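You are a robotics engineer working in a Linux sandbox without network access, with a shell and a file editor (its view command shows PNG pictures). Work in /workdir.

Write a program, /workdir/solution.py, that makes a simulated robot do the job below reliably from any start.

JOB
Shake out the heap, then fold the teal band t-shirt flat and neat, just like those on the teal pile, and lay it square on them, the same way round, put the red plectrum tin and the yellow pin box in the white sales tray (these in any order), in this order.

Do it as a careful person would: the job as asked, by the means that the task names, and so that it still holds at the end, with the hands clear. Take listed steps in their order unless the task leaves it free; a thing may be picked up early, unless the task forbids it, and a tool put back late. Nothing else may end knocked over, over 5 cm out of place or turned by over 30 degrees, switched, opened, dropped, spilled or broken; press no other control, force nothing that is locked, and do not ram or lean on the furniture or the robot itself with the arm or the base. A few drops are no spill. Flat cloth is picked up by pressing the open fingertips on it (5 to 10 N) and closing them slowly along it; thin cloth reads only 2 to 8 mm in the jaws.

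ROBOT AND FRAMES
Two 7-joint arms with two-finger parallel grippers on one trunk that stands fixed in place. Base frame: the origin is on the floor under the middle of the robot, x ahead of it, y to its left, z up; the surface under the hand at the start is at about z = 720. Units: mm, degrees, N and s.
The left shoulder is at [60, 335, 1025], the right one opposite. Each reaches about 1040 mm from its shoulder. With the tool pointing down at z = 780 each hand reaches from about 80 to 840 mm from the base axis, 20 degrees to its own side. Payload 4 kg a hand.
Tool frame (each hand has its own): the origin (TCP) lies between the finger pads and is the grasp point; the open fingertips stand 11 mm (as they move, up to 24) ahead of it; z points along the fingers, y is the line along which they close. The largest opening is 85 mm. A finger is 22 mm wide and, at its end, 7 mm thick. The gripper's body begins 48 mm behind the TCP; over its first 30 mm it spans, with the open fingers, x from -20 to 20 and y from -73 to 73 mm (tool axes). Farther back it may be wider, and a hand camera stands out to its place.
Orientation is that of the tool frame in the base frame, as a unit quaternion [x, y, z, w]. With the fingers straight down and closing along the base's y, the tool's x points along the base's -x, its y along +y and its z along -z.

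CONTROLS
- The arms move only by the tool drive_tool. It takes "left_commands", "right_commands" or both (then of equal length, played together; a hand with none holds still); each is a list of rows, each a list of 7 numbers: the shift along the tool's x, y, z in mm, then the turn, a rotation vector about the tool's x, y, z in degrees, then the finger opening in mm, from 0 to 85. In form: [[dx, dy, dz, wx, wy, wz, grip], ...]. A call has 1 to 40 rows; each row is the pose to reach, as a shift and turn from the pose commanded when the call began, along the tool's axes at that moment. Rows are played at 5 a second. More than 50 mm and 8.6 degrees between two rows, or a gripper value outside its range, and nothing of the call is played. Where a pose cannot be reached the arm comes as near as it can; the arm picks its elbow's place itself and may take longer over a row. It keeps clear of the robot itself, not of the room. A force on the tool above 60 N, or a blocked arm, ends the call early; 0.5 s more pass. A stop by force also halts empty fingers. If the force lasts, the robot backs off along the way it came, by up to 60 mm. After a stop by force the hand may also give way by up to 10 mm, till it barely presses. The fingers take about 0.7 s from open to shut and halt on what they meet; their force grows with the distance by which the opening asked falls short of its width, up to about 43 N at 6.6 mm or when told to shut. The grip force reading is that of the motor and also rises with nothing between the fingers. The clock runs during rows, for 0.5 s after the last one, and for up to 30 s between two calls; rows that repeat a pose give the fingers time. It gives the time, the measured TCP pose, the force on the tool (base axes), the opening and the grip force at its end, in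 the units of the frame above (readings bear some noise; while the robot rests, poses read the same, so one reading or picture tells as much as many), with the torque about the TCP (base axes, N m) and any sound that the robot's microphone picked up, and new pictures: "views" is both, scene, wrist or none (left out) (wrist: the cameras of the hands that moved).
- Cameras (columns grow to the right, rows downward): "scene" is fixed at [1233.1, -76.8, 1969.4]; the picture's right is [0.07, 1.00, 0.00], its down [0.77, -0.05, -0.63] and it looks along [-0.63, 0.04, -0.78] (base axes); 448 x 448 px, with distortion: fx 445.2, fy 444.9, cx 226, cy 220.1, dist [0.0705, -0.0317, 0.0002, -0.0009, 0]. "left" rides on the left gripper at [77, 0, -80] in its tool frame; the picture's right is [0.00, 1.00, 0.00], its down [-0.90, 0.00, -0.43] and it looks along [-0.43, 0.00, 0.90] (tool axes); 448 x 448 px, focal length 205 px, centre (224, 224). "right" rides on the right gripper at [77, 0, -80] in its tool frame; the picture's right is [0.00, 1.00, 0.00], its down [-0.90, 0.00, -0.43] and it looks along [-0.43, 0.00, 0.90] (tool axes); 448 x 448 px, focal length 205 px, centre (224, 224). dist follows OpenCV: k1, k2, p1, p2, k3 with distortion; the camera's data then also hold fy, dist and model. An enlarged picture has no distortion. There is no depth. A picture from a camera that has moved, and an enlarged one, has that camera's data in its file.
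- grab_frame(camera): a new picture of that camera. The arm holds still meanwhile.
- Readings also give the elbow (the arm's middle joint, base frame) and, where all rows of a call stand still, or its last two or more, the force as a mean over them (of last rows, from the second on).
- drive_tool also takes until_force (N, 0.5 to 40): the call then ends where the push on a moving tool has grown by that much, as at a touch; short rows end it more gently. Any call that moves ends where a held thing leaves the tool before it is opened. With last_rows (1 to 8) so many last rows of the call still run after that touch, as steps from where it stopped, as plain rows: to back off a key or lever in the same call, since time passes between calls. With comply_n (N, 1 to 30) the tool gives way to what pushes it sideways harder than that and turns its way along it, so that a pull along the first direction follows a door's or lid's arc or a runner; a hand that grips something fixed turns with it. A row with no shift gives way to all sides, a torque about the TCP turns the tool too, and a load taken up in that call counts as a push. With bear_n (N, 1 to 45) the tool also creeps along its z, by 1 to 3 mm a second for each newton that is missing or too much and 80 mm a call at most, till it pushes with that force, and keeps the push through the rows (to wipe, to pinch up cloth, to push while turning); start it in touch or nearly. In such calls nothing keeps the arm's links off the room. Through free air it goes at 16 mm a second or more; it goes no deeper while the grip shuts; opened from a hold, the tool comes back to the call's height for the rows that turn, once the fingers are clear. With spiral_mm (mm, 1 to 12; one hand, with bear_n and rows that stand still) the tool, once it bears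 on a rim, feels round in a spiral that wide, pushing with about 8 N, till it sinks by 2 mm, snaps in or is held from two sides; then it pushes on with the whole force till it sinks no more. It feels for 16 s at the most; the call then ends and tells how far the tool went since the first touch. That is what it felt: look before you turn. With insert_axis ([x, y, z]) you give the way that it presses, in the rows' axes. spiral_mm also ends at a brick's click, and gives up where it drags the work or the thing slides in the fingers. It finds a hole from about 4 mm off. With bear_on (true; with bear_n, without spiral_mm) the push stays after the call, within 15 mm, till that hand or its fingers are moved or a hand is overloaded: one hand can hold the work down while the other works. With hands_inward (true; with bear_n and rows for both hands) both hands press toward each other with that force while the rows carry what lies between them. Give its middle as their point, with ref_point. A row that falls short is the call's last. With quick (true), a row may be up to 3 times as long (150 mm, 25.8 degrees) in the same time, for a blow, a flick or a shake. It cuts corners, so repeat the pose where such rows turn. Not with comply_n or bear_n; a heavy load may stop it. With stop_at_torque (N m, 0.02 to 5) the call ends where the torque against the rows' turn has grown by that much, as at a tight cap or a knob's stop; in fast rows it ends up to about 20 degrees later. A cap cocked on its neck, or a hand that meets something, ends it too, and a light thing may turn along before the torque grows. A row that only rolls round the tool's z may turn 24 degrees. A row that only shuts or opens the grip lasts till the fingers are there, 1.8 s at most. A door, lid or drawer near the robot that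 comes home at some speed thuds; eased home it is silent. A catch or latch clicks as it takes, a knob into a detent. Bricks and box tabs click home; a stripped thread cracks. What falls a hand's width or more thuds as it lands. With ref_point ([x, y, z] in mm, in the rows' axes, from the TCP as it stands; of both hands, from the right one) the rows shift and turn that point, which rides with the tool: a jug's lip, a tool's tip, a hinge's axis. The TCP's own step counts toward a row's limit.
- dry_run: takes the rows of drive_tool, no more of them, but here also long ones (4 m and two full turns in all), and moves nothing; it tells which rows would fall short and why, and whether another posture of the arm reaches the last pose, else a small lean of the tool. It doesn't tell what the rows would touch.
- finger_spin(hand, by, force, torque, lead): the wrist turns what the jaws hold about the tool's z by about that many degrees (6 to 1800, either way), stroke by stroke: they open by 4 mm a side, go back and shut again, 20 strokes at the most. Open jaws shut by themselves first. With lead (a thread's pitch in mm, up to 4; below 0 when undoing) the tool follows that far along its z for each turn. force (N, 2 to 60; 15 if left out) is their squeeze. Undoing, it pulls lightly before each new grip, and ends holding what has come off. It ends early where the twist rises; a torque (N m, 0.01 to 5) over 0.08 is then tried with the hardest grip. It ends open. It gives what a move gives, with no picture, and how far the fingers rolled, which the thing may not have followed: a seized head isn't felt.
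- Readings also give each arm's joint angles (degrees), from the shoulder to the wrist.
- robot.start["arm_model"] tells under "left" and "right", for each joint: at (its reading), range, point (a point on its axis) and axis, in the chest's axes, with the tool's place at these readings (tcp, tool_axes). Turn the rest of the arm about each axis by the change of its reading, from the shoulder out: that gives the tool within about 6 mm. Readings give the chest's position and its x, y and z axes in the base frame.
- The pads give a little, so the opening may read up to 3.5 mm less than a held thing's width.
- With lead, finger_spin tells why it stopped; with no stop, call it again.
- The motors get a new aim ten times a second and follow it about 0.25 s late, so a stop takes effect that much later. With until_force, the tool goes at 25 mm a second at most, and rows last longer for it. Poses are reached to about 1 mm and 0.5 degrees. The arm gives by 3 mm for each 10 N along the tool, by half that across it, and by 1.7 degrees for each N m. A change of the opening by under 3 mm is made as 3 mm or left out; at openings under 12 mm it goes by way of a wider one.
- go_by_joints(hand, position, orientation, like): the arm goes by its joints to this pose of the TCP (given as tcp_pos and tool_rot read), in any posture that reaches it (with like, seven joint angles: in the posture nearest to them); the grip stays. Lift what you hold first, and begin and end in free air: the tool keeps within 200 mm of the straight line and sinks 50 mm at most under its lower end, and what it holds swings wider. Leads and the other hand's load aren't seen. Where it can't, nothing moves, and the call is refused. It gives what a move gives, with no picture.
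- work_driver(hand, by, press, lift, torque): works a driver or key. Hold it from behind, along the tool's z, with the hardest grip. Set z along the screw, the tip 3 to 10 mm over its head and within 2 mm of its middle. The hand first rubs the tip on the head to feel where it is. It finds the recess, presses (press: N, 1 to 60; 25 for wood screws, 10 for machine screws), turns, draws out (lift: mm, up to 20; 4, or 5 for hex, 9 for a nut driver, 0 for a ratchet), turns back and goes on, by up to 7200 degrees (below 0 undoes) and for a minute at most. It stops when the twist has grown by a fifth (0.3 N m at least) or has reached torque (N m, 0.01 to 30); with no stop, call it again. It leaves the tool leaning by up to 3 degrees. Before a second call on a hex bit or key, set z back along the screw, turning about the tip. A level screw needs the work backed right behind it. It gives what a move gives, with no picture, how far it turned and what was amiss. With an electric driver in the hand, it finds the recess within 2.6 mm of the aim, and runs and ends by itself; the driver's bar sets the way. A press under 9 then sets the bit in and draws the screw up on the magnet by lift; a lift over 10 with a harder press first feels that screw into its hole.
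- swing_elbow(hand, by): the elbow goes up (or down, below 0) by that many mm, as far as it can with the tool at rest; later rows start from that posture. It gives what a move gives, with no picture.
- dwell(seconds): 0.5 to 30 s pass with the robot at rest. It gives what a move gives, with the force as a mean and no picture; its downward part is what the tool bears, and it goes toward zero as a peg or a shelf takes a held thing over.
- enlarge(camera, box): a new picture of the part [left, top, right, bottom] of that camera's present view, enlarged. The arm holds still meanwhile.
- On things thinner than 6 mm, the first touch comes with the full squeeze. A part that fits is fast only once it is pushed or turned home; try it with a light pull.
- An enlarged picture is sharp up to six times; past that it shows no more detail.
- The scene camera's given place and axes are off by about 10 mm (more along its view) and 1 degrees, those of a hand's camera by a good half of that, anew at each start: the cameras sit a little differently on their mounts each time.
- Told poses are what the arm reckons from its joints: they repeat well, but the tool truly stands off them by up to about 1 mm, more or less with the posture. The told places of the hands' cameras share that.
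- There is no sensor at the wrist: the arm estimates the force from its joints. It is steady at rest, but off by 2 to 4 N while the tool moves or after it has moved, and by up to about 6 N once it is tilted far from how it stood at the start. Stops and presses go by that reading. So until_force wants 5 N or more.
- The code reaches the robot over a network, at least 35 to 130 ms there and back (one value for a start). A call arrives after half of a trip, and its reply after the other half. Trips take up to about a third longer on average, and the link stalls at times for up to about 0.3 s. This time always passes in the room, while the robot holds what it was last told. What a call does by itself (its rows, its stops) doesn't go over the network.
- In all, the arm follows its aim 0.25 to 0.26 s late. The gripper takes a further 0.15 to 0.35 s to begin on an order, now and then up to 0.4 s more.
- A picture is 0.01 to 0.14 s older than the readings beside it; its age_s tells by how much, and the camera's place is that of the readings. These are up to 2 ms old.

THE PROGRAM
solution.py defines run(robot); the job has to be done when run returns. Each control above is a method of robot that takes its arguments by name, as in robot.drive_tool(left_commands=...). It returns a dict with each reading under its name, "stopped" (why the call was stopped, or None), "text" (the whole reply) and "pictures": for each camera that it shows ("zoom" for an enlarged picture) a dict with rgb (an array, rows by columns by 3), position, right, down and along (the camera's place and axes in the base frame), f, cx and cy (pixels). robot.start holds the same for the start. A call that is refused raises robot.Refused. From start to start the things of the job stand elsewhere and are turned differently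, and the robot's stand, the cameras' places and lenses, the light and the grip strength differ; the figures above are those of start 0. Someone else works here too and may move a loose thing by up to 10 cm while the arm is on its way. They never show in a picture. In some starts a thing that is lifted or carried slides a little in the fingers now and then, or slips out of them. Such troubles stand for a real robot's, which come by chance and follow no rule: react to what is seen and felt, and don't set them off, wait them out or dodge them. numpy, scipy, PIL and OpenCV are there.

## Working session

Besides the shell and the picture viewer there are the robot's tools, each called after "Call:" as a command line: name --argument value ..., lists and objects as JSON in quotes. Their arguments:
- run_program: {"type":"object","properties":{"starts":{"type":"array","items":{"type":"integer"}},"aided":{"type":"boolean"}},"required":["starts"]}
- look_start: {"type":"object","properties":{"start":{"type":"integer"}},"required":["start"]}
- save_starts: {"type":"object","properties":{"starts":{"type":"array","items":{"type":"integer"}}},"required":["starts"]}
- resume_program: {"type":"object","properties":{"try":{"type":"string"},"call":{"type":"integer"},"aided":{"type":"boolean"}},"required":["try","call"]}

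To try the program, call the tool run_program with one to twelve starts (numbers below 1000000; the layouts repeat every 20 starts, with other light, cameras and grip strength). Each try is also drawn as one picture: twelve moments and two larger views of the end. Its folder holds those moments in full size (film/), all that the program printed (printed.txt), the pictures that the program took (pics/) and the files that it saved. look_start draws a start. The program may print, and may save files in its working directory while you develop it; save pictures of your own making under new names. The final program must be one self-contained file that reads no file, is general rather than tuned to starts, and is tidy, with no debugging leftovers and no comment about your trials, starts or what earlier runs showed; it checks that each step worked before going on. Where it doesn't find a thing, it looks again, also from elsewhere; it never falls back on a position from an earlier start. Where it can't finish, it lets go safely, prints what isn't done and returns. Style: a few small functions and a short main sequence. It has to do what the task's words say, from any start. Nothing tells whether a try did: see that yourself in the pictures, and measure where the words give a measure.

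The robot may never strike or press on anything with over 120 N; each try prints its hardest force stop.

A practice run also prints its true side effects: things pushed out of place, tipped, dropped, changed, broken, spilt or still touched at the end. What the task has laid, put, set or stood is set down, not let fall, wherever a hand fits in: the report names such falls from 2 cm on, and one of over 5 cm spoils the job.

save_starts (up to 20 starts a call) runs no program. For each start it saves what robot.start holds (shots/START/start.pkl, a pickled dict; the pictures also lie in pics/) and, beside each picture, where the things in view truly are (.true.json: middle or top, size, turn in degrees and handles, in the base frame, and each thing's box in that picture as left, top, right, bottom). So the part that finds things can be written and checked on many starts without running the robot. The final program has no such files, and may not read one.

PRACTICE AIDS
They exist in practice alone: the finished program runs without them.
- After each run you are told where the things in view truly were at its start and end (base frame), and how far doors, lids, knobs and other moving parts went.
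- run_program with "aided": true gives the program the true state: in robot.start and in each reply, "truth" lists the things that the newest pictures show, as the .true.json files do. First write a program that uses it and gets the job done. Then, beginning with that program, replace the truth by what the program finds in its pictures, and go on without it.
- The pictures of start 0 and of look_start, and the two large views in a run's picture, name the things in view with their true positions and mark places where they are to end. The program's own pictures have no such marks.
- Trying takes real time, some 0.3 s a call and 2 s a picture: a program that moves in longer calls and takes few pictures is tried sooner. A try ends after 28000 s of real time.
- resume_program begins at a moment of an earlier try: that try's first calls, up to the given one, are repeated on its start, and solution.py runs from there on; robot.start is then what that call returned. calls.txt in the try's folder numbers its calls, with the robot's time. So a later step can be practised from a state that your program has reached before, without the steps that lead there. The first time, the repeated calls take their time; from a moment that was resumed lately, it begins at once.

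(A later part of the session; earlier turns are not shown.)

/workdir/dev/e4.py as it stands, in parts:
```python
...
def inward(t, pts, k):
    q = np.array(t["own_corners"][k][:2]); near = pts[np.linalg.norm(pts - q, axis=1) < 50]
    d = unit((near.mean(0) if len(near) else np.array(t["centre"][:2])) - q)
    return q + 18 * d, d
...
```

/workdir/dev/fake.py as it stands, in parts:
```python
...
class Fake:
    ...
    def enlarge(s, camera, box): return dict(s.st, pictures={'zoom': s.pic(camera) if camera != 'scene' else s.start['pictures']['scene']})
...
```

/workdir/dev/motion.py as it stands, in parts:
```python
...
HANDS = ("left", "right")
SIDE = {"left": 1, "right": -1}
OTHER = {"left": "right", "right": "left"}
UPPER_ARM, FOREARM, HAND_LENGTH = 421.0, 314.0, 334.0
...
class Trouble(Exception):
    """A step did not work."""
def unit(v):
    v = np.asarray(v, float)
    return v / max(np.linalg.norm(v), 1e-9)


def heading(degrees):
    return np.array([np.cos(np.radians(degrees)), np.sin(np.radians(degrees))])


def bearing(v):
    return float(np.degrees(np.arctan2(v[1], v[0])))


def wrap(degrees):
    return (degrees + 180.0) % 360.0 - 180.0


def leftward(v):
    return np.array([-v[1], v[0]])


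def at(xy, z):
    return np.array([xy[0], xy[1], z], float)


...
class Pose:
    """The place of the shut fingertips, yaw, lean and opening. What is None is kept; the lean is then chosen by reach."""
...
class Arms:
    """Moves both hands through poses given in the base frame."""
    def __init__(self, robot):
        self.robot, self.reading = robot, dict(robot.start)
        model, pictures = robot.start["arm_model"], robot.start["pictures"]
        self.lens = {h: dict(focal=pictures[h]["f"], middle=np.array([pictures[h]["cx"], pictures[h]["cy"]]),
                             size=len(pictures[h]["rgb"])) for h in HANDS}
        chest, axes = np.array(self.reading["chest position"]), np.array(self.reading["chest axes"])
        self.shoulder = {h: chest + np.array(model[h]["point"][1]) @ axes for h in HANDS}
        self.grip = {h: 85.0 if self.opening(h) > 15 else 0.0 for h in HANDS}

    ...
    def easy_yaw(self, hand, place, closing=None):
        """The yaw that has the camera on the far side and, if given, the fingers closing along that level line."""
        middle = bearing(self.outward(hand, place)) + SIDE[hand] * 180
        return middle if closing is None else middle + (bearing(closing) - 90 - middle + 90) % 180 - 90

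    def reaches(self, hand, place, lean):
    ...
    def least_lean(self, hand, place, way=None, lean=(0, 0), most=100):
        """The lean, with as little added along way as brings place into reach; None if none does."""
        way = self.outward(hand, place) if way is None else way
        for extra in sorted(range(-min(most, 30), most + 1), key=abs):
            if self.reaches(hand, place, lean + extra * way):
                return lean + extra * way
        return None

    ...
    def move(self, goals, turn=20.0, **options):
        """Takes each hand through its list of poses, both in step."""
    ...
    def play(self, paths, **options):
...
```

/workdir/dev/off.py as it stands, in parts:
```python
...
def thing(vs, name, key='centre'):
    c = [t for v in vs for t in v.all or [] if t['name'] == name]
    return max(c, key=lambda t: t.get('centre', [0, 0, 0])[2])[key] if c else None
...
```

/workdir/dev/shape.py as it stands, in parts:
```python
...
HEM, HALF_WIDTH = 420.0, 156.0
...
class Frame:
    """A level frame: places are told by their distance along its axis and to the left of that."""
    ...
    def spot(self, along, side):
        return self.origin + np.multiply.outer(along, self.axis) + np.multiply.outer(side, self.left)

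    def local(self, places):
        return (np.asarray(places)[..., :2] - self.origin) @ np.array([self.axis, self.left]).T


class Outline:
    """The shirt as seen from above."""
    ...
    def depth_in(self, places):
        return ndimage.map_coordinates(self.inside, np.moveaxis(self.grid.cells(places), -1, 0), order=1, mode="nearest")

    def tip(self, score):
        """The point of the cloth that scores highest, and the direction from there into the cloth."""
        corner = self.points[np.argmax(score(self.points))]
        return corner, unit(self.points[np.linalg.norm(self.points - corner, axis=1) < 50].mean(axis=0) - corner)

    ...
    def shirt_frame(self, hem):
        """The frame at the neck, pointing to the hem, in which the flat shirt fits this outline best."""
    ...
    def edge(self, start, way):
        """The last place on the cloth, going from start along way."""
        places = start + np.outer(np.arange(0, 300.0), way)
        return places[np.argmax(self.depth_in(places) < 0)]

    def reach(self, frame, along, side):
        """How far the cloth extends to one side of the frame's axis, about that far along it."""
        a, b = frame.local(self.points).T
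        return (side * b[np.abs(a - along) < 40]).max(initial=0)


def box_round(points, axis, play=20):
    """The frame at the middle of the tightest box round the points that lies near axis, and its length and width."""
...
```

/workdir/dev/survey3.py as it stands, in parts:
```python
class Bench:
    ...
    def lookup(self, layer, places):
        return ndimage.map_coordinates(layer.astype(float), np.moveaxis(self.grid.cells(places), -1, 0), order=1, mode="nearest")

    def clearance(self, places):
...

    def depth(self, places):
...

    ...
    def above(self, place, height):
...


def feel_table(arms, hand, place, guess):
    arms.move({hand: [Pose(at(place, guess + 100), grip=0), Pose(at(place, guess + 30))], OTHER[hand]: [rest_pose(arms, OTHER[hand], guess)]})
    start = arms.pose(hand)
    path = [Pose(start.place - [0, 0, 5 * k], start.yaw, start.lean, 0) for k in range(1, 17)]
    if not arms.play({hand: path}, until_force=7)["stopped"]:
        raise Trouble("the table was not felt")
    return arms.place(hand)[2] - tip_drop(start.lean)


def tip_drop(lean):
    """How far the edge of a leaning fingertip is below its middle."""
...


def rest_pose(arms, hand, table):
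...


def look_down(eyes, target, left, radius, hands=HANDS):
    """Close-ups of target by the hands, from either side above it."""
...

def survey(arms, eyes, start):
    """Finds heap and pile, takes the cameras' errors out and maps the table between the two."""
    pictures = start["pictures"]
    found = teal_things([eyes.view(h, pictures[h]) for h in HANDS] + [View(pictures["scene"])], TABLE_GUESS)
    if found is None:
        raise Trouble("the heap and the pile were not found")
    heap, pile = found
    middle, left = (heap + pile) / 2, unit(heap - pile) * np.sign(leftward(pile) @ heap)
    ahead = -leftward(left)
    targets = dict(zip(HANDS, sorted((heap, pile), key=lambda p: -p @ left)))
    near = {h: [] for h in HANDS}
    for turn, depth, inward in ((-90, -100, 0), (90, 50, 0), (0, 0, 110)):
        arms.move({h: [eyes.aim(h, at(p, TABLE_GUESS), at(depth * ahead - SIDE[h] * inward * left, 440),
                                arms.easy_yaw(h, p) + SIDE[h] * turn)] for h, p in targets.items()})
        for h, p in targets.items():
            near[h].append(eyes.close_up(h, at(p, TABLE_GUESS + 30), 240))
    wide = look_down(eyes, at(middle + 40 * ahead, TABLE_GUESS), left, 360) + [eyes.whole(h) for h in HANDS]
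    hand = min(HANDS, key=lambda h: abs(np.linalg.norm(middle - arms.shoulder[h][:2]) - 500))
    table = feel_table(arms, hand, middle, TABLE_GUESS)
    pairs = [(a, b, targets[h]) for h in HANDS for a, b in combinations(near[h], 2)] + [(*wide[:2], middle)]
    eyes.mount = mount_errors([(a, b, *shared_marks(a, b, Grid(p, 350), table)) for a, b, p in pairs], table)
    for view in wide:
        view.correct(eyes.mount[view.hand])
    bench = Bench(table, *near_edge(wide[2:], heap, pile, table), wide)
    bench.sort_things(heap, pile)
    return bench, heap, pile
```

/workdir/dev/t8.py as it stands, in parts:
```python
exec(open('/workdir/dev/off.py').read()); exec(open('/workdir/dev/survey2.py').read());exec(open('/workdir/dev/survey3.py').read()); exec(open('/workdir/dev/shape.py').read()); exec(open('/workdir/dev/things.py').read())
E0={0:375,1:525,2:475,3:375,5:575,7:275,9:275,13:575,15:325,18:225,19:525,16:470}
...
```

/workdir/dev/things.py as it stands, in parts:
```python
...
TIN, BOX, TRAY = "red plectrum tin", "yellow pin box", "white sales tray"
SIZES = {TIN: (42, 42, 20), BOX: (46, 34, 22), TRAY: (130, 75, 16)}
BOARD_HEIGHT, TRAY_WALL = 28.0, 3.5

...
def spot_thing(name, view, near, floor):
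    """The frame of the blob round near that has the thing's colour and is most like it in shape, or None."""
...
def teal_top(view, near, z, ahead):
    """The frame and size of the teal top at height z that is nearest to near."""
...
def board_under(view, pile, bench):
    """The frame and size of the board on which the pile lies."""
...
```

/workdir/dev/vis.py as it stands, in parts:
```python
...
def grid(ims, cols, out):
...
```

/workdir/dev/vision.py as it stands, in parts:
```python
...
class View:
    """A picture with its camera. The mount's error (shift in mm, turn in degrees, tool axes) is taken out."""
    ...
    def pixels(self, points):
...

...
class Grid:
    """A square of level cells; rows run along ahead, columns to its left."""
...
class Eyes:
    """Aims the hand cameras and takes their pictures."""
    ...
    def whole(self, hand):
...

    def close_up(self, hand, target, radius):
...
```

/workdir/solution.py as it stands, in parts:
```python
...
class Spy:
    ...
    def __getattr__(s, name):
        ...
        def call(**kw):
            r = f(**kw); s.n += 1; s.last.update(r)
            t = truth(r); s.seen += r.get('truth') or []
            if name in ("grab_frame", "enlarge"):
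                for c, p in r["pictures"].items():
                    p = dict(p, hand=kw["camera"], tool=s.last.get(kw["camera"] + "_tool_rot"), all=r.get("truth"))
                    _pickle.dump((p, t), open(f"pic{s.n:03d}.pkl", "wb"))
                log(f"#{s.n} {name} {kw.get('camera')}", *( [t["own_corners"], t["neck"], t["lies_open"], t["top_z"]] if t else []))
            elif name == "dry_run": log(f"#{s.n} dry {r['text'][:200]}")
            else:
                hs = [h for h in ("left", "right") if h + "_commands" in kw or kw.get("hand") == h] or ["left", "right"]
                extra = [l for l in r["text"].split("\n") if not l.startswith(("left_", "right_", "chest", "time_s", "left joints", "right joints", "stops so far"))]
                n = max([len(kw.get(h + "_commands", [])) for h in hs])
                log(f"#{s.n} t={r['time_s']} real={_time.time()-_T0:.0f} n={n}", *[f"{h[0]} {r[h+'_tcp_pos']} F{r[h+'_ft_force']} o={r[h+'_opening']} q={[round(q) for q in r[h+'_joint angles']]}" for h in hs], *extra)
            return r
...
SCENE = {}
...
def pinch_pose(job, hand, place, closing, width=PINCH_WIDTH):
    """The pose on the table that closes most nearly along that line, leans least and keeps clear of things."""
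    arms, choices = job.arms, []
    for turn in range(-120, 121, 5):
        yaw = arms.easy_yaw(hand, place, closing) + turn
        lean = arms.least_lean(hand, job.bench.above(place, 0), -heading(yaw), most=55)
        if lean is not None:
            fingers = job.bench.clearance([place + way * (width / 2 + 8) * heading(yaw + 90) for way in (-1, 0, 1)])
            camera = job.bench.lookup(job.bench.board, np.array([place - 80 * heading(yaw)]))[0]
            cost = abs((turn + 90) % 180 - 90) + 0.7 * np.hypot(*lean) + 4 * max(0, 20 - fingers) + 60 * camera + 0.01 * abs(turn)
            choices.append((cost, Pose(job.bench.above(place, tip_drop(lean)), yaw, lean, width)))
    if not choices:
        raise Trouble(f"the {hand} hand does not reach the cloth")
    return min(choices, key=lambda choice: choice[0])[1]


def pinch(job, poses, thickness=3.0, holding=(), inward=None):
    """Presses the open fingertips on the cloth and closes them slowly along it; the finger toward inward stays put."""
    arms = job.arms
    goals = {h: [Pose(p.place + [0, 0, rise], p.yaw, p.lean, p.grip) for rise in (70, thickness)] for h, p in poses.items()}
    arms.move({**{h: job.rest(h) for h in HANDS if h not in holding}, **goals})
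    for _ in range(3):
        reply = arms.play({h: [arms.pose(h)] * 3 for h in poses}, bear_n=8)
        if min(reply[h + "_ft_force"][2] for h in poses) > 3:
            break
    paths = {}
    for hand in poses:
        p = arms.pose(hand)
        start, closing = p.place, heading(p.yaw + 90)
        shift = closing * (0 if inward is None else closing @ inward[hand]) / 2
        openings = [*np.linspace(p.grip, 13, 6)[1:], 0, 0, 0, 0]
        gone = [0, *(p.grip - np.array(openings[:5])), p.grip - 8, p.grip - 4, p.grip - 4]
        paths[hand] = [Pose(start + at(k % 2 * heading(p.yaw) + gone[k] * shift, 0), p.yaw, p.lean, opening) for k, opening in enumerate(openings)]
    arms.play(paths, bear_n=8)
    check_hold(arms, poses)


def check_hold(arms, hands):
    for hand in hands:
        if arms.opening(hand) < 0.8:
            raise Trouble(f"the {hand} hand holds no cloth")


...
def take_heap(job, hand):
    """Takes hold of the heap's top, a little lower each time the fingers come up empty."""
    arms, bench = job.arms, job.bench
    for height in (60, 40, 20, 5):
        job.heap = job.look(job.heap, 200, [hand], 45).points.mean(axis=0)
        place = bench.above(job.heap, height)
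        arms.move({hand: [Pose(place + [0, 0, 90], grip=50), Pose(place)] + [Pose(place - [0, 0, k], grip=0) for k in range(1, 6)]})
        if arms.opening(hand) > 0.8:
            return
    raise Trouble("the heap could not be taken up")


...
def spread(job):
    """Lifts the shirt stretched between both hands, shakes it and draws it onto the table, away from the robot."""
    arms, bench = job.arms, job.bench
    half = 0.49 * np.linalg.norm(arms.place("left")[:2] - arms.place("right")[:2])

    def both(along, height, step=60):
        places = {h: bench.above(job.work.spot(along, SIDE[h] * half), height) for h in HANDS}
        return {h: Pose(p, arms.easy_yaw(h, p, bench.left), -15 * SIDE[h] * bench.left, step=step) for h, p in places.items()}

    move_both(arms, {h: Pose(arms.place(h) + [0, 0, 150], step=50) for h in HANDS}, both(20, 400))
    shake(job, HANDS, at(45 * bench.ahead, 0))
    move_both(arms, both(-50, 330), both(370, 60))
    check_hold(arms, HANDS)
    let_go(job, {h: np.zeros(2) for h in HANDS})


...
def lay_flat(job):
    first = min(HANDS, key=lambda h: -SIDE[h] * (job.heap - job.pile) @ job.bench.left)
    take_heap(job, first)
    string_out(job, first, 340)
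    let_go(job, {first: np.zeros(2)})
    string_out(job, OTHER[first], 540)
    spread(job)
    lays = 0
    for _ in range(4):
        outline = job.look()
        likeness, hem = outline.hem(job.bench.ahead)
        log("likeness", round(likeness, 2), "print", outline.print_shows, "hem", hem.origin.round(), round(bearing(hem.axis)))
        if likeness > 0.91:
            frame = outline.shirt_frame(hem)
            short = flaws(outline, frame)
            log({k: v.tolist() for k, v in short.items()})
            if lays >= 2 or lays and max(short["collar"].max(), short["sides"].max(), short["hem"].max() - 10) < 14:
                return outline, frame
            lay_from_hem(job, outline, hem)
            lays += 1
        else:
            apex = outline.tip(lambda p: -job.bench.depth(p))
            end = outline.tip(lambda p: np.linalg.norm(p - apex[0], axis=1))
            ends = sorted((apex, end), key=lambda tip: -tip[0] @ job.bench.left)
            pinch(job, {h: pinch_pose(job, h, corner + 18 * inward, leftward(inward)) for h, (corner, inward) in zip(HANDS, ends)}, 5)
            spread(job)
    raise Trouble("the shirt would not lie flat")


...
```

```bash
cd /workdir; cat > dev/cloth.py <<'E'


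# ---------------------------------------------------------------- handling cloth

PINCH_WIDTH = 36.0
NOWHERE = np.zeros(2)


class Job:
    """What the steps share: arms, cameras, the table, the places to work on it and the latest sight of the shirt."""

    def __init__(self, arms):
        self.arms, self.eyes = arms, Eyes(arms)
        self.bench, self.heap, near = survey(arms, self.eyes, arms.robot.start["pictures"])
        self.heap_hand = max(HANDS, key=lambda h: SIDE[h] * (self.heap - near) @ self.bench.left)
        self.pile = Pile(self, OTHER[self.heap_hand], near)
        self.landing = work_place(arms, self.bench, [(0, 170), (120, 170), (250, 170), (255, 205), (295, 230), (335, 250), (350, 210)],
                                  [(20, 140), (320, 215)])
        self.work = work_place(arms, self.bench, [(30, 130), (85, 250), (130, 235), (170, 200), (250, 160), (340, 160), (420, 160)],
                               [(30, 76), (410, 140)])
        self.outline = None

    def look(self, middle=None, radius=340, hands=HANDS, height=3):
        middle = self.work.spot(200, 0) if middle is None else middle
        views = look_down(self.eyes, self.bench.above(middle, 0), self.bench.left, radius, hands)
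        try:
            self.outline = Outline(views, self.bench, middle, height)
        except Trouble:
            self.outline = Outline([self.eyes.whole(h) for h in hands], self.bench, middle, height)
        return self.outline

    def rest(self, hand):
        return [Pose(self.arms.place(hand) + [0, 0, 60]), rest_pose(self.arms, hand, self.bench.z)]


def work_place(arms, bench, rim, grips):
    """The frame that leaves a shape with this half rim the most room and has its grips within easy reach."""
    rim = np.vstack([rim, np.multiply(rim, [1, -1])])

    def cost(frame):
        places = frame.spot(*rim.T)
        crowding = np.maximum(0, 45 - bench.lookup(bench.gaps, places)) * (1 + 2 * bench.lookup(bench.board, places))
        spans = np.array([np.linalg.norm(frame.spot(*np.multiply(grips, [1, SIDE[h]]).T) - arms.shoulder[h][:2], axis=1) for h in HANDS])
        return (np.sqrt(np.mean(crowding ** 2)) + 0.15 * max(0, spans.max() - 720) + 0.5 * max(0, 320 - spans.min())
                + 0.02 * bench.depth(frame.origin))

    return min((Frame(bench.spot(depth, side), bench.ahead) for depth in range(30, 200, 15) for side in range(-150, 151, 10)), key=cost)


def move_both(arms, *stages):
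    arms.move({h: [stage[h] for stage in stages] for h in HANDS})


def pinch_pose(job, hand, place, closing, width=PINCH_WIDTH):
    """The pose on the table that closes most nearly along that line, leans least and keeps clear of things."""
    arms, choices = job.arms, []
    for turn in range(-120, 121, 5):
        yaw = arms.easy_yaw(hand, place, closing) + turn
        lean = arms.least_lean(hand, job.bench.above(place, 0), -heading(yaw), most=62)
        if lean is not None:
            fingers = job.bench.clearance([place + way * (width / 2 + 8) * heading(yaw + 90) for way in (-1, 0, 1)])
            camera = job.bench.lookup(job.bench.board, np.array([place - 80 * heading(yaw)]))[0]
            cost = abs((turn + 90) % 180 - 90) + 0.7 * np.hypot(*lean) + 4 * max(0, 20 - fingers) + 60 * camera + 0.01 * abs(turn)
            choices.append((cost, Pose(job.bench.above(place, tip_drop(lean)), yaw, lean, width)))
    if not choices:
        raise Trouble(f"the {hand} hand does not reach the cloth")
    return min(choices, key=lambda choice: choice[0])[1]


def pinch(job, poses, thickness=3.0, holding=(), inward=None):
    """Presses the open fingertips on the cloth and closes them slowly along it; the finger toward inward stays put."""
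    arms = job.arms
    goals = {h: [Pose(p.place + [0, 0, rise], p.yaw, p.lean, p.grip) for rise in (70, thickness)] for h, p in poses.items()}
    arms.move({**{h: job.rest(h) for h in HANDS if h not in holding}, **goals})
    for _ in range(3):
        reply = arms.play({h: [arms.pose(h)] * 3 for h in poses}, bear_n=8)
        if min(reply[h + "_ft_force"][2] for h in poses) > 3:
            break
    paths = {}
    for hand in poses:
        p = arms.pose(hand)
        closing = heading(p.yaw + 90)
        shift = closing * (0 if inward is None else closing @ inward[hand]) / 2
        openings = [*np.linspace(p.grip, 13, 6)[1:], 0, 0, 0, 0]
        gone = [0, *(p.grip - np.array(openings[:5])), p.grip - 8, p.grip - 4, p.grip - 4]
        paths[hand] = [Pose(p.place + at(k % 2 * heading(p.yaw) + gone[k] * shift, 0), p.yaw, p.lean, opening)
                       for k, opening in enumerate(openings)]
    arms.play(paths, bear_n=8)
    check_hold(arms, poses)


def pinch_tips(job, tips, holding=()):
    pinch(job, {h: pinch_pose(job, h, corner + 18 * inward, leftward(inward)) for h, (corner, inward) in tips.items()}, 6, holding)


def check_hold(arms, hands):
    for hand in hands:
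        if arms.opening(hand) < 0.8:
            raise Trouble(f"the {hand} hand holds no cloth")


def let_go(job, ways, width=PINCH_WIDTH):
    """Opens the hands and strokes each along its way, then draws it up."""
    goals = {}
    for hand, way in ways.items():
        p = job.arms.pose(hand)
        goals[hand] = [Pose(grip=width), Pose(), Pose(), Pose(p.place + at(way, 0), None, p.lean, step=12),
                       Pose(p.place + at(1.3 * way, 75), None, p.lean, step=40)]
    job.arms.move(goals)


def retry(job, step, times=3):
    """Runs a step that begins with a pinch, again after a fresh look if the fingers come up empty."""
    for left in reversed(range(times)):
        try:
            return step()
        except Trouble:
            if not left:
                raise
            set_down(job)
            job.look()


def set_down(job):
    """Lowers any cloth in the hands onto the table's free part, lets it go and lifts the hands."""
    arms, bench = job.arms, job.bench
    aloft = [h for h in HANDS if arms.grip[h] == 0 and arms.opening(h) > 0.8 and arms.place(h)[2] > bench.z + 80]
    if aloft:
        places = {h: job.work.spot(150, SIDE[h] * 130) for h in aloft}
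        arms.move({h: [Pose(at(p, arms.place(h)[2]), step=60), Pose(bench.above(p, 50), step=60)] for h, p in places.items()})
    arms.move({h: [Pose(grip=50), Pose(), Pose(), Pose(arms.place(h) + [0, 0, 70], step=40)] for h in HANDS})


# ---------------------------------------------------------------- shaking out

def shake(job, hands, way):
    rests = {h: job.arms.pose(h) for h in hands}
    job.arms.move({h: [Pose(p.place + share * np.asarray(way), None, p.lean) for share in (1, 1, -1, -1, 1, 1, -1, -1, 0, 0)]
                   for h, p in rests.items()})
    check_hold(job.arms, hands)


def take_heap(job):
    """Takes hold of the heap's top, a little lower each time the fingers come up empty."""
    arms, hand = job.arms, job.heap_hand
    for height in (60, 40, 20, 20):
        job.heap = job.look(job.heap, 200, [hand], 45).points.mean(axis=0)
        place = job.bench.above(job.heap, height)
        arms.move({hand: [Pose(place + [0, 0, 90], grip=50), Pose(place)] + [Pose(place - [0, 0, k], grip=0) for k in range(1, 6)]})
        if arms.opening(hand) > 0.8:
            return
    take_side(job)


def take_side(job):
    """Takes hold of the shirt where it reaches farthest toward the heap's side of the table."""
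    way = SIDE[job.heap_hand] * job.bench.left - 0.3 * job.bench.ahead
    job.look(job.outline.points.mean(axis=0))
    retry(job, lambda: pinch_tips(job, {job.heap_hand: job.outline.tip(lambda points: points @ way)}))


def string_out(job, length, taker):
    """Lifts the shirt by one hand, shakes it and draws it out along the table; the taker then pinches the trailing tip."""
    arms, bench, hand = job.arms, job.bench, job.heap_hand
    middle = Frame(bench.spot(135, (job.landing.origin - bench.origin) @ bench.left + 70 * SIDE[hand]), bench.ahead)
    start, end = (middle.spot(0, way * SIDE[hand] * (length / 2 - 20)) for way in (-1, 1))
    lifted = bench.above(start + 0.15 * (end - start), length + 20)
    arms.move({hand: [Pose(arms.place(hand) + [0, 0, 0.4 * length], step=60), Pose(lifted, arms.easy_yaw(hand, lifted), step=80)],
               OTHER[hand]: job.rest(OTHER[hand])})
    shake(job, [hand], [0, 0, 35])
    arms.move({hand: [Pose(at(lifted, bench.z + 0.85 * length), step=60), Pose(bench.above(end, 25), arms.easy_yaw(hand, end), step=60)]})
    check_hold(arms, [hand])
    if taker == hand:
        let_go(job, {hand: NOWHERE})
    outline = job.look(start + 0.2 * (end - start), 230, [taker], 8)
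    pinch_tips(job, {taker: outline.tip(lambda points: np.linalg.norm(points - end, axis=1))}, holding=[hand])


def spread(job):
    """Lifts the shirt stretched between both hands, shakes it and draws it onto the table, away from the robot."""
    arms, bench = job.arms, job.bench
    half = 0.49 * np.linalg.norm(arms.place("left")[:2] - arms.place("right")[:2])

    def both(along, height):
        places = {h: bench.above(job.landing.spot(along, SIDE[h] * half), height) for h in HANDS}
        return {h: Pose(p, arms.easy_yaw(h, p, bench.left), -15 * SIDE[h] * bench.left, step=60) for h, p in places.items()}

    move_both(arms, {h: Pose(arms.place(h) + [0, 0, 150], step=50) for h in HANDS}, both(20, 400))
    shake(job, HANDS, at(45 * bench.ahead, 0))
    move_both(arms, both(-50, 330), both(370, 60))
    check_hold(arms, HANDS)
    let_go(job, {h: NOWHERE for h in HANDS})


def spread_anew(job):
    """Spreads the shirt by its nearest tip and the tip farthest from that."""
    near = job.outline.tip(lambda points: -job.bench.depth(points))
    far = job.outline.tip(lambda points: np.linalg.norm(points - near[0], axis=1))
    pinch_tips(job, dict(zip(HANDS, sorted((near, far), key=lambda tip: -tip[0] @ job.bench.left))))
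    spread(job)


def lay_from_hem(job, hem):
    """Lifts the shirt by the corners of its hem and lays it out flat, collar first, away from the robot."""
    arms, bench, poses = job.arms, job.bench, {}
    for hand in HANDS:
        side = SIDE[hand] * np.sign(hem.axis @ bench.ahead)
        corner, _ = job.outline.tip(lambda points: hem.local(points) @ [-1, side] - 1000 * (hem.local(points)[:, 0] > 120))
        poses[hand] = pinch_pose(job, hand, corner + 13 * hem.axis - 16 * side * hem.left, hem.left)
    pinch(job, poses)
    line = poses["left"].place[:2] - poses["right"].place[:2]
    half, turn = np.linalg.norm(line) / 2, wrap(bearing(job.work.left) - bearing(line))

    def both(along, height, step=60):
        return {h: Pose(bench.above(job.work.spot(along, SIDE[h] * half), height), poses[h].yaw + turn, step=step) for h in HANDS}

    move_both(arms, {h: Pose(arms.place(h) + at(60 * hem.axis, 120), step=50) for h in HANDS}, both(30, 450),
              both(-26, 450, 20), *[both(-26, 450)] * 3, both(-16, 425, 30), both(349, 62), both(407, 14, 25))
    check_hold(arms, HANDS)
    let_go(job, {h: NOWHERE for h in HANDS})


def lies_flat(outline, frame):
    """Whether the outline nowhere falls much short of the flat shirt's at collar, sides and hem."""
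    spots = np.array([(-1, 0), (-8, 40), (0, 60), (15, 94), *[(a, HALF_WIDTH) for a in (190, 260, 330)], *[(HEM - 10, b) for b in (0, 50, 100)]])
    return outline.depth_in(frame.spot(*np.vstack([spots, spots * [1, -1]]).T)).min() > -14


def shake_out(job, length):
    """From a hold by one hand: lays the shirt flat on its print, collar toward the robot. Gives its frame."""
    string_out(job, length, job.heap_hand)
    string_out(job, 540, OTHER[job.heap_hand])
    spread(job)
    for _ in range(6):
        outline = job.look()
        likeness, hem = max((outline.hem(way * job.bench.ahead) for way in (1, -1)), key=lambda fit: fit[0])
        if likeness < 0.91:
            spread_anew(job)
        elif hem.axis @ job.bench.ahead < 0 and lies_flat(outline, frame := outline.shirt_frame(hem)):
            if outline.print_shows:
                raise Trouble("the shirt lies print up")
            return frame
        else:
            lay_from_hem(job, hem)
    raise Trouble("the shirt would not lie flat")


# ---------------------------------------------------------------- folding

def turn_over(job, targets, rise, tilt=0):
    """Carries pinched edges in an arc to their targets, and strokes them flat in letting go."""
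    arms, goals, ways = job.arms, {}, {}
    for hand, target in targets.items():
        p = arms.pose(hand)
        travel = target - p.place
        ways[hand] = unit(travel[:2])
        goals[hand] = [Pose(p.place + at(travel[:2] * (1 - np.cos(a)) / 2, rise * np.sin(a) + travel[2] * np.sin(a / 2)),
                            p.yaw, p.lean - tilt * a / np.pi * ways[hand], step=40) for a in np.linspace(0, np.pi, 9)[1:]]
    arms.move(goals)
    check_hold(arms, targets)
    let_go(job, {h: 30 * way for h, way in ways.items()}, 24)


def pinch_side(job, frame, hand, along):
    """Pinches the edge on that hand's side of the shirt. Gives the place of the pinch in the frame."""
    outward = SIDE[hand] * frame.left
    place = job.outline.edge(frame.spot(along, SIDE[hand] * 80), outward) - 14 * outward
    while job.bench.clearance(place + 26 * outward) < 18 and (place - frame.origin) @ outward > 140:
        place = place - 5 * outward
    pinch(job, {hand: pinch_pose(job, hand, place, outward)}, inward={hand: -outward})
    return frame.local(job.arms.place(hand)) * [1, SIDE[hand]]


def fold_sleeve(job, frame, hand, half):
    along, side = pinch_side(job, frame, hand, 100)
    turn_over(job, {hand: job.bench.above(frame.spot(along, SIDE[hand] * (2 * half - side + 8)), 20)}, 0.6 * (side - half))


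def fold_corner(job, frame, hand, half):
    corner, _ = job.outline.tip(lambda points: frame.local(points) @ [1, 1.5 * SIDE[hand]])
    pinch_side(job, frame, hand, frame.local(corner)[0] - 28)
    end = frame.local(job.outline.edge(frame.spot(300, 0), frame.axis))[0]
    turn_over(job, {hand: job.bench.above(frame.spot(end - 26, SIDE[hand] * (2 * half - HALF_WIDTH + 36)), 14)}, 30)


def fold_sides(job, frame, width):
    """Folds both sleeves in, then both corners of the hem, each until it lies within the strip."""
    for fold, along, half in ((fold_sleeve, 100, width / 2 + 6), (fold_corner, 385, width / 2 + 2)):
        for hand in HANDS:
            for _ in range(3):
                retry(job, lambda: fold(job, frame, hand, half))
                if job.look().reach(frame, along, SIDE[hand]) < half + 20:
                    break
            else:
                raise Trouble(f"the {hand} side would not stay folded")


def fold_in_half(job, axis, length):
    """Folds the collar over onto the hem, after drawing the strip nearer if that is far off."""
    arms, poses = job.arms, {}
    strip, _ = box_round(job.outline.points, axis, 10)
    hem = strip.local(job.outline.edge(strip.origin, strip.axis))[0]
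    for hand in HANDS:
        place = job.outline.edge(strip.spot(-100, SIDE[hand] * 76), -strip.axis) + 14 * strip.axis
        lean = -15 * SIDE[hand] * strip.left
        poses[hand] = Pose(job.bench.above(place, tip_drop(lean)), bearing(strip.axis) + SIDE[hand] * 270, lean, 40)
    pinch(job, poses, 6, inward={h: strip.axis for h in HANDS})
    span = max(np.linalg.norm(strip.spot(hem, SIDE[h] * 150) - arms.shoulder[h][:2]) for h in HANDS)
    pull = max(p for p in range(0, 200, 10) if p == 0 or p < span - 660 and all(
        arms.reaches(h, q.place - at(p * strip.axis, -25), q.lean) for h, q in poses.items()))
    if pull:
        arms.move({h: [Pose(arms.place(h) - at(pull * strip.axis, -6), p.yaw, p.lean, step=25)] for h, p in poses.items()})
    end = hem - pull + 2 * (length - 214)
    turn_over(job, {h: job.bench.above(strip.spot(end, strip.local(arms.place(h))[1] + 6 * SIDE[h]), 24) for h in HANDS}, 65, 20)
    return Frame(strip.spot(hem - pull - length / 2, 0), strip.axis)


def find_packet(job, guess):
    """The frame and size of the folded shirt."""
    return box_round(job.look(guess.origin, 200, height=14).points, guess.axis)


def fold(job, frame):
    """Folds the flat shirt to the size of those on the pile. Gives its frame and size."""
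    fold_sides(job, frame, job.pile.size[1])
    packet, size = find_packet(job, retry(job, lambda: fold_in_half(job, frame.axis, job.pile.size[0]), 2))
    print(f"The folded shirt measures {size[0]:.0f} x {size[1]:.0f} mm, those on the pile {job.pile.size[0]:.0f} x {job.pile.size[1]:.0f} mm.")
    if np.abs(size - job.pile.size).max() > 24 or not job.outline.print_shows:
        raise Trouble("the folded shirt is not like those on the pile")
    return packet, size


def carry(job, packet, size, goal, top):
    """Takes the folded shirt by both sides near the collar and lays it down at goal, folded edge first."""
    arms, along, fold, poses = job.arms, size[0] / 2 - 52, -size[0] / 2, {}
    for hand in HANDS:
        lean = -15 * SIDE[hand] * packet.left + 10 * packet.axis
        place = packet.spot(along, SIDE[hand] * (size[1] / 2 - 13))
        poses[hand] = Pose(job.bench.above(place, tip_drop(lean)), bearing(packet.axis) + 180 * SIDE[hand], lean, 46)
    pinch(job, poses, 10, inward={h: -SIDE[h] * packet.left for h in HANDS})
    half, hang = np.linalg.norm(arms.place("left") - arms.place("right")) / 2 + 3, along - fold

    def both(frame, along, z, pitch, step=30):
        pitch = min(pitch, np.degrees(np.arcsin(np.clip((frame.spot(along, 0) @ frame.axis - 170) / HAND_LENGTH, 0, 1))))
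        return {h: Pose(at(frame.spot(along, SIDE[h] * half), z), bearing(frame.axis) + 180 * SIDE[h],
                        pitch * frame.axis - 15 * SIDE[h] * frame.left, step=step) for h in HANDS}

    high = top + hang + 45
    move_both(arms, *[both(packet, fold + hang * np.cos(a), job.bench.z + 12 + (hang - 10) * np.sin(a), 10 + 25 * a)
                      for a in np.radians([20, 45, 70, 90])],
              both(packet, fold, high, 50), both(goal, fold + 5, high, 50, 45), *[both(goal, fold + 5, high, 50)] * 2)
    check_hold(arms, HANDS)
    move_both(arms, *[both(goal, fold + 5 + (hang - 5) * np.sin(a), top + 14 + (hang - 20) * np.cos(a) ** 1.3, 50 - 18 * a, 20)
                      for a in np.radians([0, 15, 35, 60, 89])])
    check_hold(arms, HANDS)
    let_go(job, {h: at(30 * SIDE[h] * goal.left, 0)[:2] for h in HANDS}, 26)
E
cat > dev/steps.py <<'E'


class Pile:
    """The pile of folded shirts and its board, as measured before anything is moved."""

    def __init__(self, job, hand, near):
        self.hand, guess = hand, job.bench.z + 100
        view = self.look(job, near, guess)
        self.top = feel_top(job.arms, hand, teal_top(view, near, guess, job.bench.ahead)[0].origin, guess)
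        self.frame, self.size = teal_top(view, near, self.top, job.bench.ahead)
        self.board, self.board_size = board_under(view, self.frame, job.bench)

    def look(self, job, near, z):
        job.arms.move({OTHER[self.hand]: job.rest(OTHER[self.hand])})
        return look_down(job.eyes, at(near - 30 * job.bench.ahead, z - 30), job.bench.left, 240, [self.hand])[0]

    def find(self, job, near, extra=0):
        """The frame and size of the pile's top as it is now, near that place and higher by extra."""
        return teal_top(self.look(job, near, self.top), near, self.top + extra, self.frame.axis)


def board_shift(job):
    """The least push of the board that brings the pile within reach of both hands."""
    pile, hand = job.pile.frame, OTHER[job.pile.hand]
    grip, shoulder = pile.spot(55, 62 * SIDE[hand]), job.arms.shoulder[hand][:2]
    across = bearing(SIDE[hand] * pile.left)
    way = heading(across + np.clip(wrap(bearing(SIDE[hand] * job.bench.left) + 20 * SIDE[hand] - across), -20, 20))
    if np.linalg.norm(grip - shoulder) < 975:
        return NOWHERE
    return way * min(range(0, 260, 10), key=lambda far: max(np.linalg.norm(grip + far * way - shoulder), 960))


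def push_board(job, moved, shift):
    """Slides the board, which stands off its first place by moved, by shift, with the spread fingers against its side."""
    arms, hand, board = job.arms, job.pile.hand, job.pile.board
    way = unit(shift)
    normal = board.left * np.sign(board.left @ way)
    start = job.bench.above(board.origin + moved - way * (job.pile.board_size[1] / 2 + 35) / (way @ normal), 0)
    leans = [arms.least_lean(hand, start + at(far, 0), board.axis, 8 * normal) for far in (NOWHERE, shift + 50 * way)]
    if any(lean is None for lean in leans):
        raise Trouble("the board is out of reach")
    lean = max(leans, key=np.linalg.norm)
    start[2] += 42 * abs(np.sin(np.radians(lean @ board.axis))) - 5
    yaw = arms.easy_yaw(hand, start, board.axis)
    yaw += wrap(bearing(normal) - yaw) * (1 if abs(wrap(bearing(normal) - yaw)) < 90 else 0)
    arms.move({OTHER[hand]: job.rest(OTHER[hand]), hand: [Pose(at(arms.place(hand), job.bench.z + 220)), Pose(start + [0, 0, 200], yaw, lean, 85), Pose(start + [0, 0, 40], yaw, lean)]})
    if creep(arms, hand, start, 10)["stopped"] or not creep(arms, hand, start + at(70 * way, 0), 6)["stopped"]:
        raise Trouble("the board's side was not felt")
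    stopped = creep(arms, hand, arms.place(hand) + at(shift, 0), 35)["stopped"]
    p = arms.pose(hand)
    arms.move({hand: [Pose(p.place - at(25 * normal, 0), None, lean), Pose(p.place - at(35 * normal, -200), None, lean)]})
    if stopped:
        raise Trouble("the board would not slide")


def creep(arms, hand, place, force):
    """Moves the hand slowly toward place until it meets that force."""
    p = arms.pose(hand)
    count = int(np.linalg.norm(place - p.place) / 8) + 1
    return arms.play({hand: [Pose(spot, p.yaw, p.lean, p.grip) for spot in np.linspace(p.place, place, count + 1)[1:]]}, until_force=force)


def stack(job, packet, size):
    """Lays the folded shirt on the pile; a board that is too far off is slid nearer for that, and back afterwards."""
    pile, shift = job.pile, board_shift(job)
    side = -SIDE[pile.hand]
    lack = 280 - side * -packet.local(pile.frame.origin + shift)[1]
    if shift.any() and lack > 0:
        goal = Frame(packet.spot(0, side * (lack + 20)), packet.axis)
        carry(job, packet, size, goal, job.bench.z)
        packet, size = find_packet(job, goal)
    place = pile.frame
    try:
        if shift.any():
            push_board(job, NOWHERE, shift)
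        place, _ = pile.find(job, place.origin + shift)
        carry(job, packet, size, place, pile.top)
    finally:
        moved = place.origin - pile.frame.origin
        if shift.any() and np.linalg.norm(moved) > 20:
            set_down(job)
            push_board(job, moved, -moved)
    return pile.find(job, pile.frame.origin, 15)


def find_thing(job, name, near, floor):
    """The frame of a small thing, from a look at where it is expected or from wider looks round that."""
    axis, left = job.pile.frame.axis, job.pile.frame.left
    for offset, radius in ((NOWHERE, 130), (-60 * axis, 220), (110 * left, 220), (-110 * left, 220)):
        view = look_down(job.eyes, at(near + offset, floor + 15), left, radius, [job.pile.hand])[0]
        frame = spot_thing(name, view, near, floor)
        if frame is not None:
            return frame
    raise Trouble(f"the {name} is not in sight")


def grip_pose(job, place, z, closing, opening):
    """Fingers that close along that line and lean toward the pile, so that the camera stays clear of it."""
    hand, ahead = job.pile.hand, leftward(closing) * np.sign(leftward(closing) @ job.pile.frame.axis)
    return Pose(at(place, z), job.arms.easy_yaw(hand, place, closing), 22 * ahead, opening)


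def take_thing(job, name, frame, floor):
    arms, hand, width = job.arms, job.pile.hand, SIZES[name][1]
    pose = grip_pose(job, frame.origin, floor + 7, job.pile.frame.left if name == TIN else frame.left, width + 12)
    arms.move({hand: [Pose(pose.place + [0, 0, rise], pose.yaw, pose.lean, pose.grip) for rise in (90, 25)]})
    if creep(arms, hand, pose.place, 8)["stopped"] and arms.place(hand)[2] > pose.place[2] + 6:
        raise Trouble(f"the fingers met something at the {name}")
    arms.move({hand: [Pose(grip=width - 8)] * 4})
    if abs(arms.opening(hand) - width + 1) > 4:
        raise Trouble(f"the {name} is not in the fingers")


def lay_in_tray(job, name, tray, end, floor):
    arms, hand, width = job.arms, job.pile.hand, SIZES[name][1]
    pose = grip_pose(job, tray.spot(end * (47 - width / 2), 0), floor + TRAY_FLOOR + 7, tray.axis, None)
    high = floor + SIZES[TRAY][2] + 17
    arms.move({hand: [Pose(at(arms.place(hand), high), None, arms.pose(hand).lean, step=20), Pose(at(pose.place, high), pose.yaw, pose.lean, step=30)]})
    if abs(arms.opening(hand) - width + 1) > 4:
        raise Trouble(f"the {name} slipped")
    creep(arms, hand, pose.place - [0, 0, 4], 6)
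    release(arms, hand)


def release(arms, hand):
    p = arms.pose(hand)
    arms.move({hand: [Pose(grip=min(85, arms.opening(hand) + 8))] * 4 + [Pose(p.place + [0, 0, rise], None, p.lean, step=30) for rise in (30, 110)]})


def in_tray(name, thing, tray):
    return (np.abs(tray.local(thing.origin)) < np.array(SIZES[TRAY][:2]) / 2 - SIZES[name][1] / 2 + 2).all()


def fill_tray(job):
    """Puts the tin at the tray's far end and the box at the other, each until it is seen to lie there."""
    floor, row = job.bench.z + BOARD_HEIGHT, job.pile.frame.spot(-165, 0)
    tray, things = find_thing(job, TRAY, row, floor), {name: find_thing(job, name, row, floor) for name in (TIN, BOX)}
    for _ in range(8):
        missing = [name for name in things if not in_tray(name, things[name], tray)]
        if not missing:
            return
        name = missing[0]
        end = np.sign(tray.local(things[BOX if name == TIN else TIN].origin)[0]) * -1
        try:
            take_thing(job, name, find_thing(job, name, things[name].origin, floor), floor)
            lay_in_tray(job, name, tray, end, floor)
        except Trouble as trouble:
            print(f"Trying again, as {trouble}.")
            if job.arms.opening(job.pile.hand) > job.arms.grip[job.pile.hand] + 3:
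                creep(job.arms, job.pile.hand, at(job.arms.place(job.pile.hand), floor + 3), 6)
            release(job.arms, job.pile.hand)
        tray = find_thing(job, TRAY, tray.origin, floor)
        things = {name: find_thing(job, name, frame.origin, floor) for name, frame in things.items()}
    raise Trouble("the tin and the box are not both in the tray")


# ---------------------------------------------------------------- the job

def shirt_onto_pile(job, tries=4):
    for attempt in range(tries):
        try:
            take_side(job) if attempt else take_heap(job)
            return stack(job, *fold(job, shake_out(job, 540 if attempt else 340)))
        except Trouble as trouble:
            print(f"Starting the shirt again, as {trouble}.")
            set_down(job)
    raise Trouble("the shirt is not folded and on the pile")


def run(robot):
    arms = Arms(robot)
    try:
        job = Job(arms)
        shirt_onto_pile(job)
        fill_tray(job)
        arms.move({h: job.rest(h) for h in HANDS})
    except (Trouble, robot.Refused) as trouble:
        print(f"Not done: {trouble}.")
E
cat > dev/dbg.py <<'E'


# ---- development aids ----
import time as _time, pickle as _pickle, traceback as _tb
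_T0 = _time.time(); _LOG = open("log.txt", "w"); _print = print; SCENE = {}; JOB = []
def log(*a):
    _print(*a, file=_LOG, flush=True)
def print(*a):
    log("PRINT", *a); _print(*a)
def truth(r, name="teal band t-shirt"):
    for x in r.get("truth") or []:
        if x["name"] == name: return x
class Spy:
    def __init__(s, robot):
        s.r = robot; s.start = dict(robot.start); s.Refused = robot.Refused; s.n = 0; s.last = dict(robot.start); s.seen = []
        if "arm_model" in s.start and all(h in s.start.get("pictures", {}) for h in ("left", "right", "scene")): SCENE["view"] = View(s.start["pictures"]["scene"])
        else:
            p = dict(f=205.1, cx=224., cy=224., rgb=np.zeros((448, 448, 3)))
            s.start.update({"arm_model": {"left": {"point": [0, [60, 335, 0]]}, "right": {"point": [0, [60, -335, 0]]}}, "pictures": {"left": p, "right": p}})
    def __getattr__(s, name):
        f = getattr(s.r, name)
        def call(**kw):
            r = f(**kw); s.n += 1; s.last.update(r)
            t = truth(r); s.seen += r.get('truth') or []
            who = "/".join(x.name for x in _tb.extract_stack() if x.filename.endswith("solution.py") and x.name not in ("call", "move", "play", "run", "move_both", "<lambda>", "<listcomp>", "<dictcomp>", "retry", "shirt_onto_pile", "close_up", "look_down", "__init__", "wrapped", "<module>"))
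            if name in ("grab_frame", "enlarge"):
                for c, p in r["pictures"].items():
                    p = dict(p, hand=kw["camera"], tool=s.last.get(kw["camera"] + "_tool_rot"), all=r.get("truth"), who=who, mount=JOB[0].eyes.mount.get(kw["camera"]) if JOB else None)
                    _pickle.dump((p, t), open(f"pic{s.n:03d}.pkl", "wb"))
                log(f"#{s.n} {name} {kw.get('camera')}", *([t["own_corners"], t["neck"], t["lies_open"], t["top_z"]] if t else ["-", "-"]), "@" + who)
            else:
                hs = [h for h in ("left", "right") if h + "_commands" in kw or kw.get("hand") == h] or ["left", "right"]
                extra = [l for l in r["text"].split("\n") if not l.startswith(("left_", "right_", "chest", "time_s", "left joints", "right joints", "stops so far"))]
                n = max([len(kw.get(h + "_commands", [])) for h in hs])
                log(f"#{s.n} t={r['time_s']} real={_time.time()-_T0:.0f} n={n}", *[f"{h[0]} {r[h+'_tcp_pos']} F{r[h+'_ft_force']} o={r[h+'_opening']} q={[round(q) for q in r[h+'_joint angles']]}" for h in hs], *["!" + e for e in extra if e], "@" + who)
            return r
        return call
def snap(job, target=None, radius=290):
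    target = job.bench.above(job.work.spot(215, 0), 20) if target is None else target
    v = SCENE["view"]; c = v.pixels(target); r = min(220, int(radius * v.focal / np.linalg.norm(target - v.origin)))
    x, y = np.clip(c - r, 0, 448 - 2 * r).astype(int).tolist()
    job.arms.robot.enlarge(camera="scene", box=[x, y, x + 2 * r, y + 2 * r])
def flat(o):
    return {k: ("F", v.origin, v.axis) if isinstance(v, Frame) else v for k, v in o.__dict__.items() if k not in ("arms", "eyes", "bench", "pile", "outline", "grid", "gaps")}
def dump(job):
    _pickle.dump((flat(job), flat(job.bench), flat(job.pile), job.eyes.mount, SCENE["view"].picture | {"rgb": None}), open("bench.pkl", "wb"))
def restore(arms, text):
    import zlib, base64
    j, b, p, mount, scene = _pickle.loads(zlib.decompress(base64.b64decode(text)))
    def make(cls, d):
        o = cls.__new__(cls); o.__dict__.update({k: Frame(*v[1:]) if isinstance(v, tuple) and v[0] == "F" else v for k, v in d.items()}); return o
    job = make(Job, j); job.arms, job.eyes, job.bench, job.pile, job.outline = arms, Eyes(arms), make(Bench, b), make(Pile, p), None
    job.eyes.mount = mount; b = job.bench; b.grid = Grid(b.origin + 400 * b.ahead, 700, b.ahead, 4)
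    b.gaps = ndimage.distance_transform_edt(~(b.things | b.board)) * b.grid.cell
    SCENE["view"] = View(scene); JOB[:] = [job]
    return job
def side_view(job, target, radius=140, hand="left"):
    arms = job.arms; left = SIDE[hand] * job.bench.left
    lean = -50 * left; place = target + at(230 * left, 30)
    arms.move({hand: [Pose(place + [0, 0, 150], arms.easy_yaw(hand, place, job.bench.ahead), lean), Pose(place, None, lean)]})
    job.eyes.close_up(hand, target, radius)
def after(name, hook):
    real = globals()[name]
    def wrapped(*a, **k):
        out = real(*a, **k); hook(out, *a, **k); return out
    globals()[name] = wrapped
_init = Job.__init__
def _job_init(job, arms):
    _init(job, arms); JOB[:] = [job]; dump(job); p = job.pile
    log("table", round(job.bench.z, 1), job.bench.origin.round(), round(bearing(job.bench.ahead), 1), "landing", job.landing.origin.round(), "work", job.work.origin.round(),
        "pile", p.frame.origin.round(), round(bearing(p.frame.axis), 1), p.size.round(), round(p.top, 1), "board", p.board.origin.round(), p.board_size.round(), "shift", board_shift(job).round())
Job.__init__ = _job_init
after("box_round", lambda out, *a: log("box", out[0].origin.round(), round(bearing(out[0].axis), 1), out[1].round()))
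after("find_thing", lambda out, job, name, *a: log("found", name, out.origin.round(1), round(bearing(out.axis))))
after("lies_flat", lambda out, o, f: log("flat", out, f.origin.round(), round(bearing(f.axis), 1), "print", o.print_shows))
_hem = Outline.hem
def _hem2(o, way):
    out = _hem(o, way); log("likeness", round(out[0], 2), way.round()); return out
Outline.hem = _hem2
_run = run
def run(robot):
    _run(Spy(robot))
E
cat > dev/build.sh <<'E'
cd /workdir/dev; cat motion.py vision.py calib.py survey1.py survey2.py survey3.py shape.py cloth.py things.py steps.py $* > ../solution.py
E
python - <<'E'
s=open('/workdir/dev/survey3.py').read()
s=s.replace('def feel_table(arms, hand, place, guess):\n','def feel_top(arms, hand, place, guess):\n    """The height of the top at that place, by a light touch."""\n').replace('feel_table(','feel_top(').replace('"the table was not felt"','"no top was felt"')
s=s.replace('def survey(arms, eyes, start):','def survey(arms, eyes, pictures):').replace('    pictures = start["pictures"]\n','')
open('/workdir/dev/survey3.py','w').write(s)
s=open('/workdir/dev/things.py').read()
s=s.replace('BOARD_HEIGHT, TRAY_WALL = 28.0, 3.5','BOARD_HEIGHT, TRAY_FLOOR = 28.0, 4.0')
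open('/workdir/dev/things.py','w').write(s)
E
sh dev/build.sh dbg.py; python -m pyflakes solution.py 2>&1 | head; python --version
```

```text
python3.13: No module named pyflakes
Python 3.13.15
```

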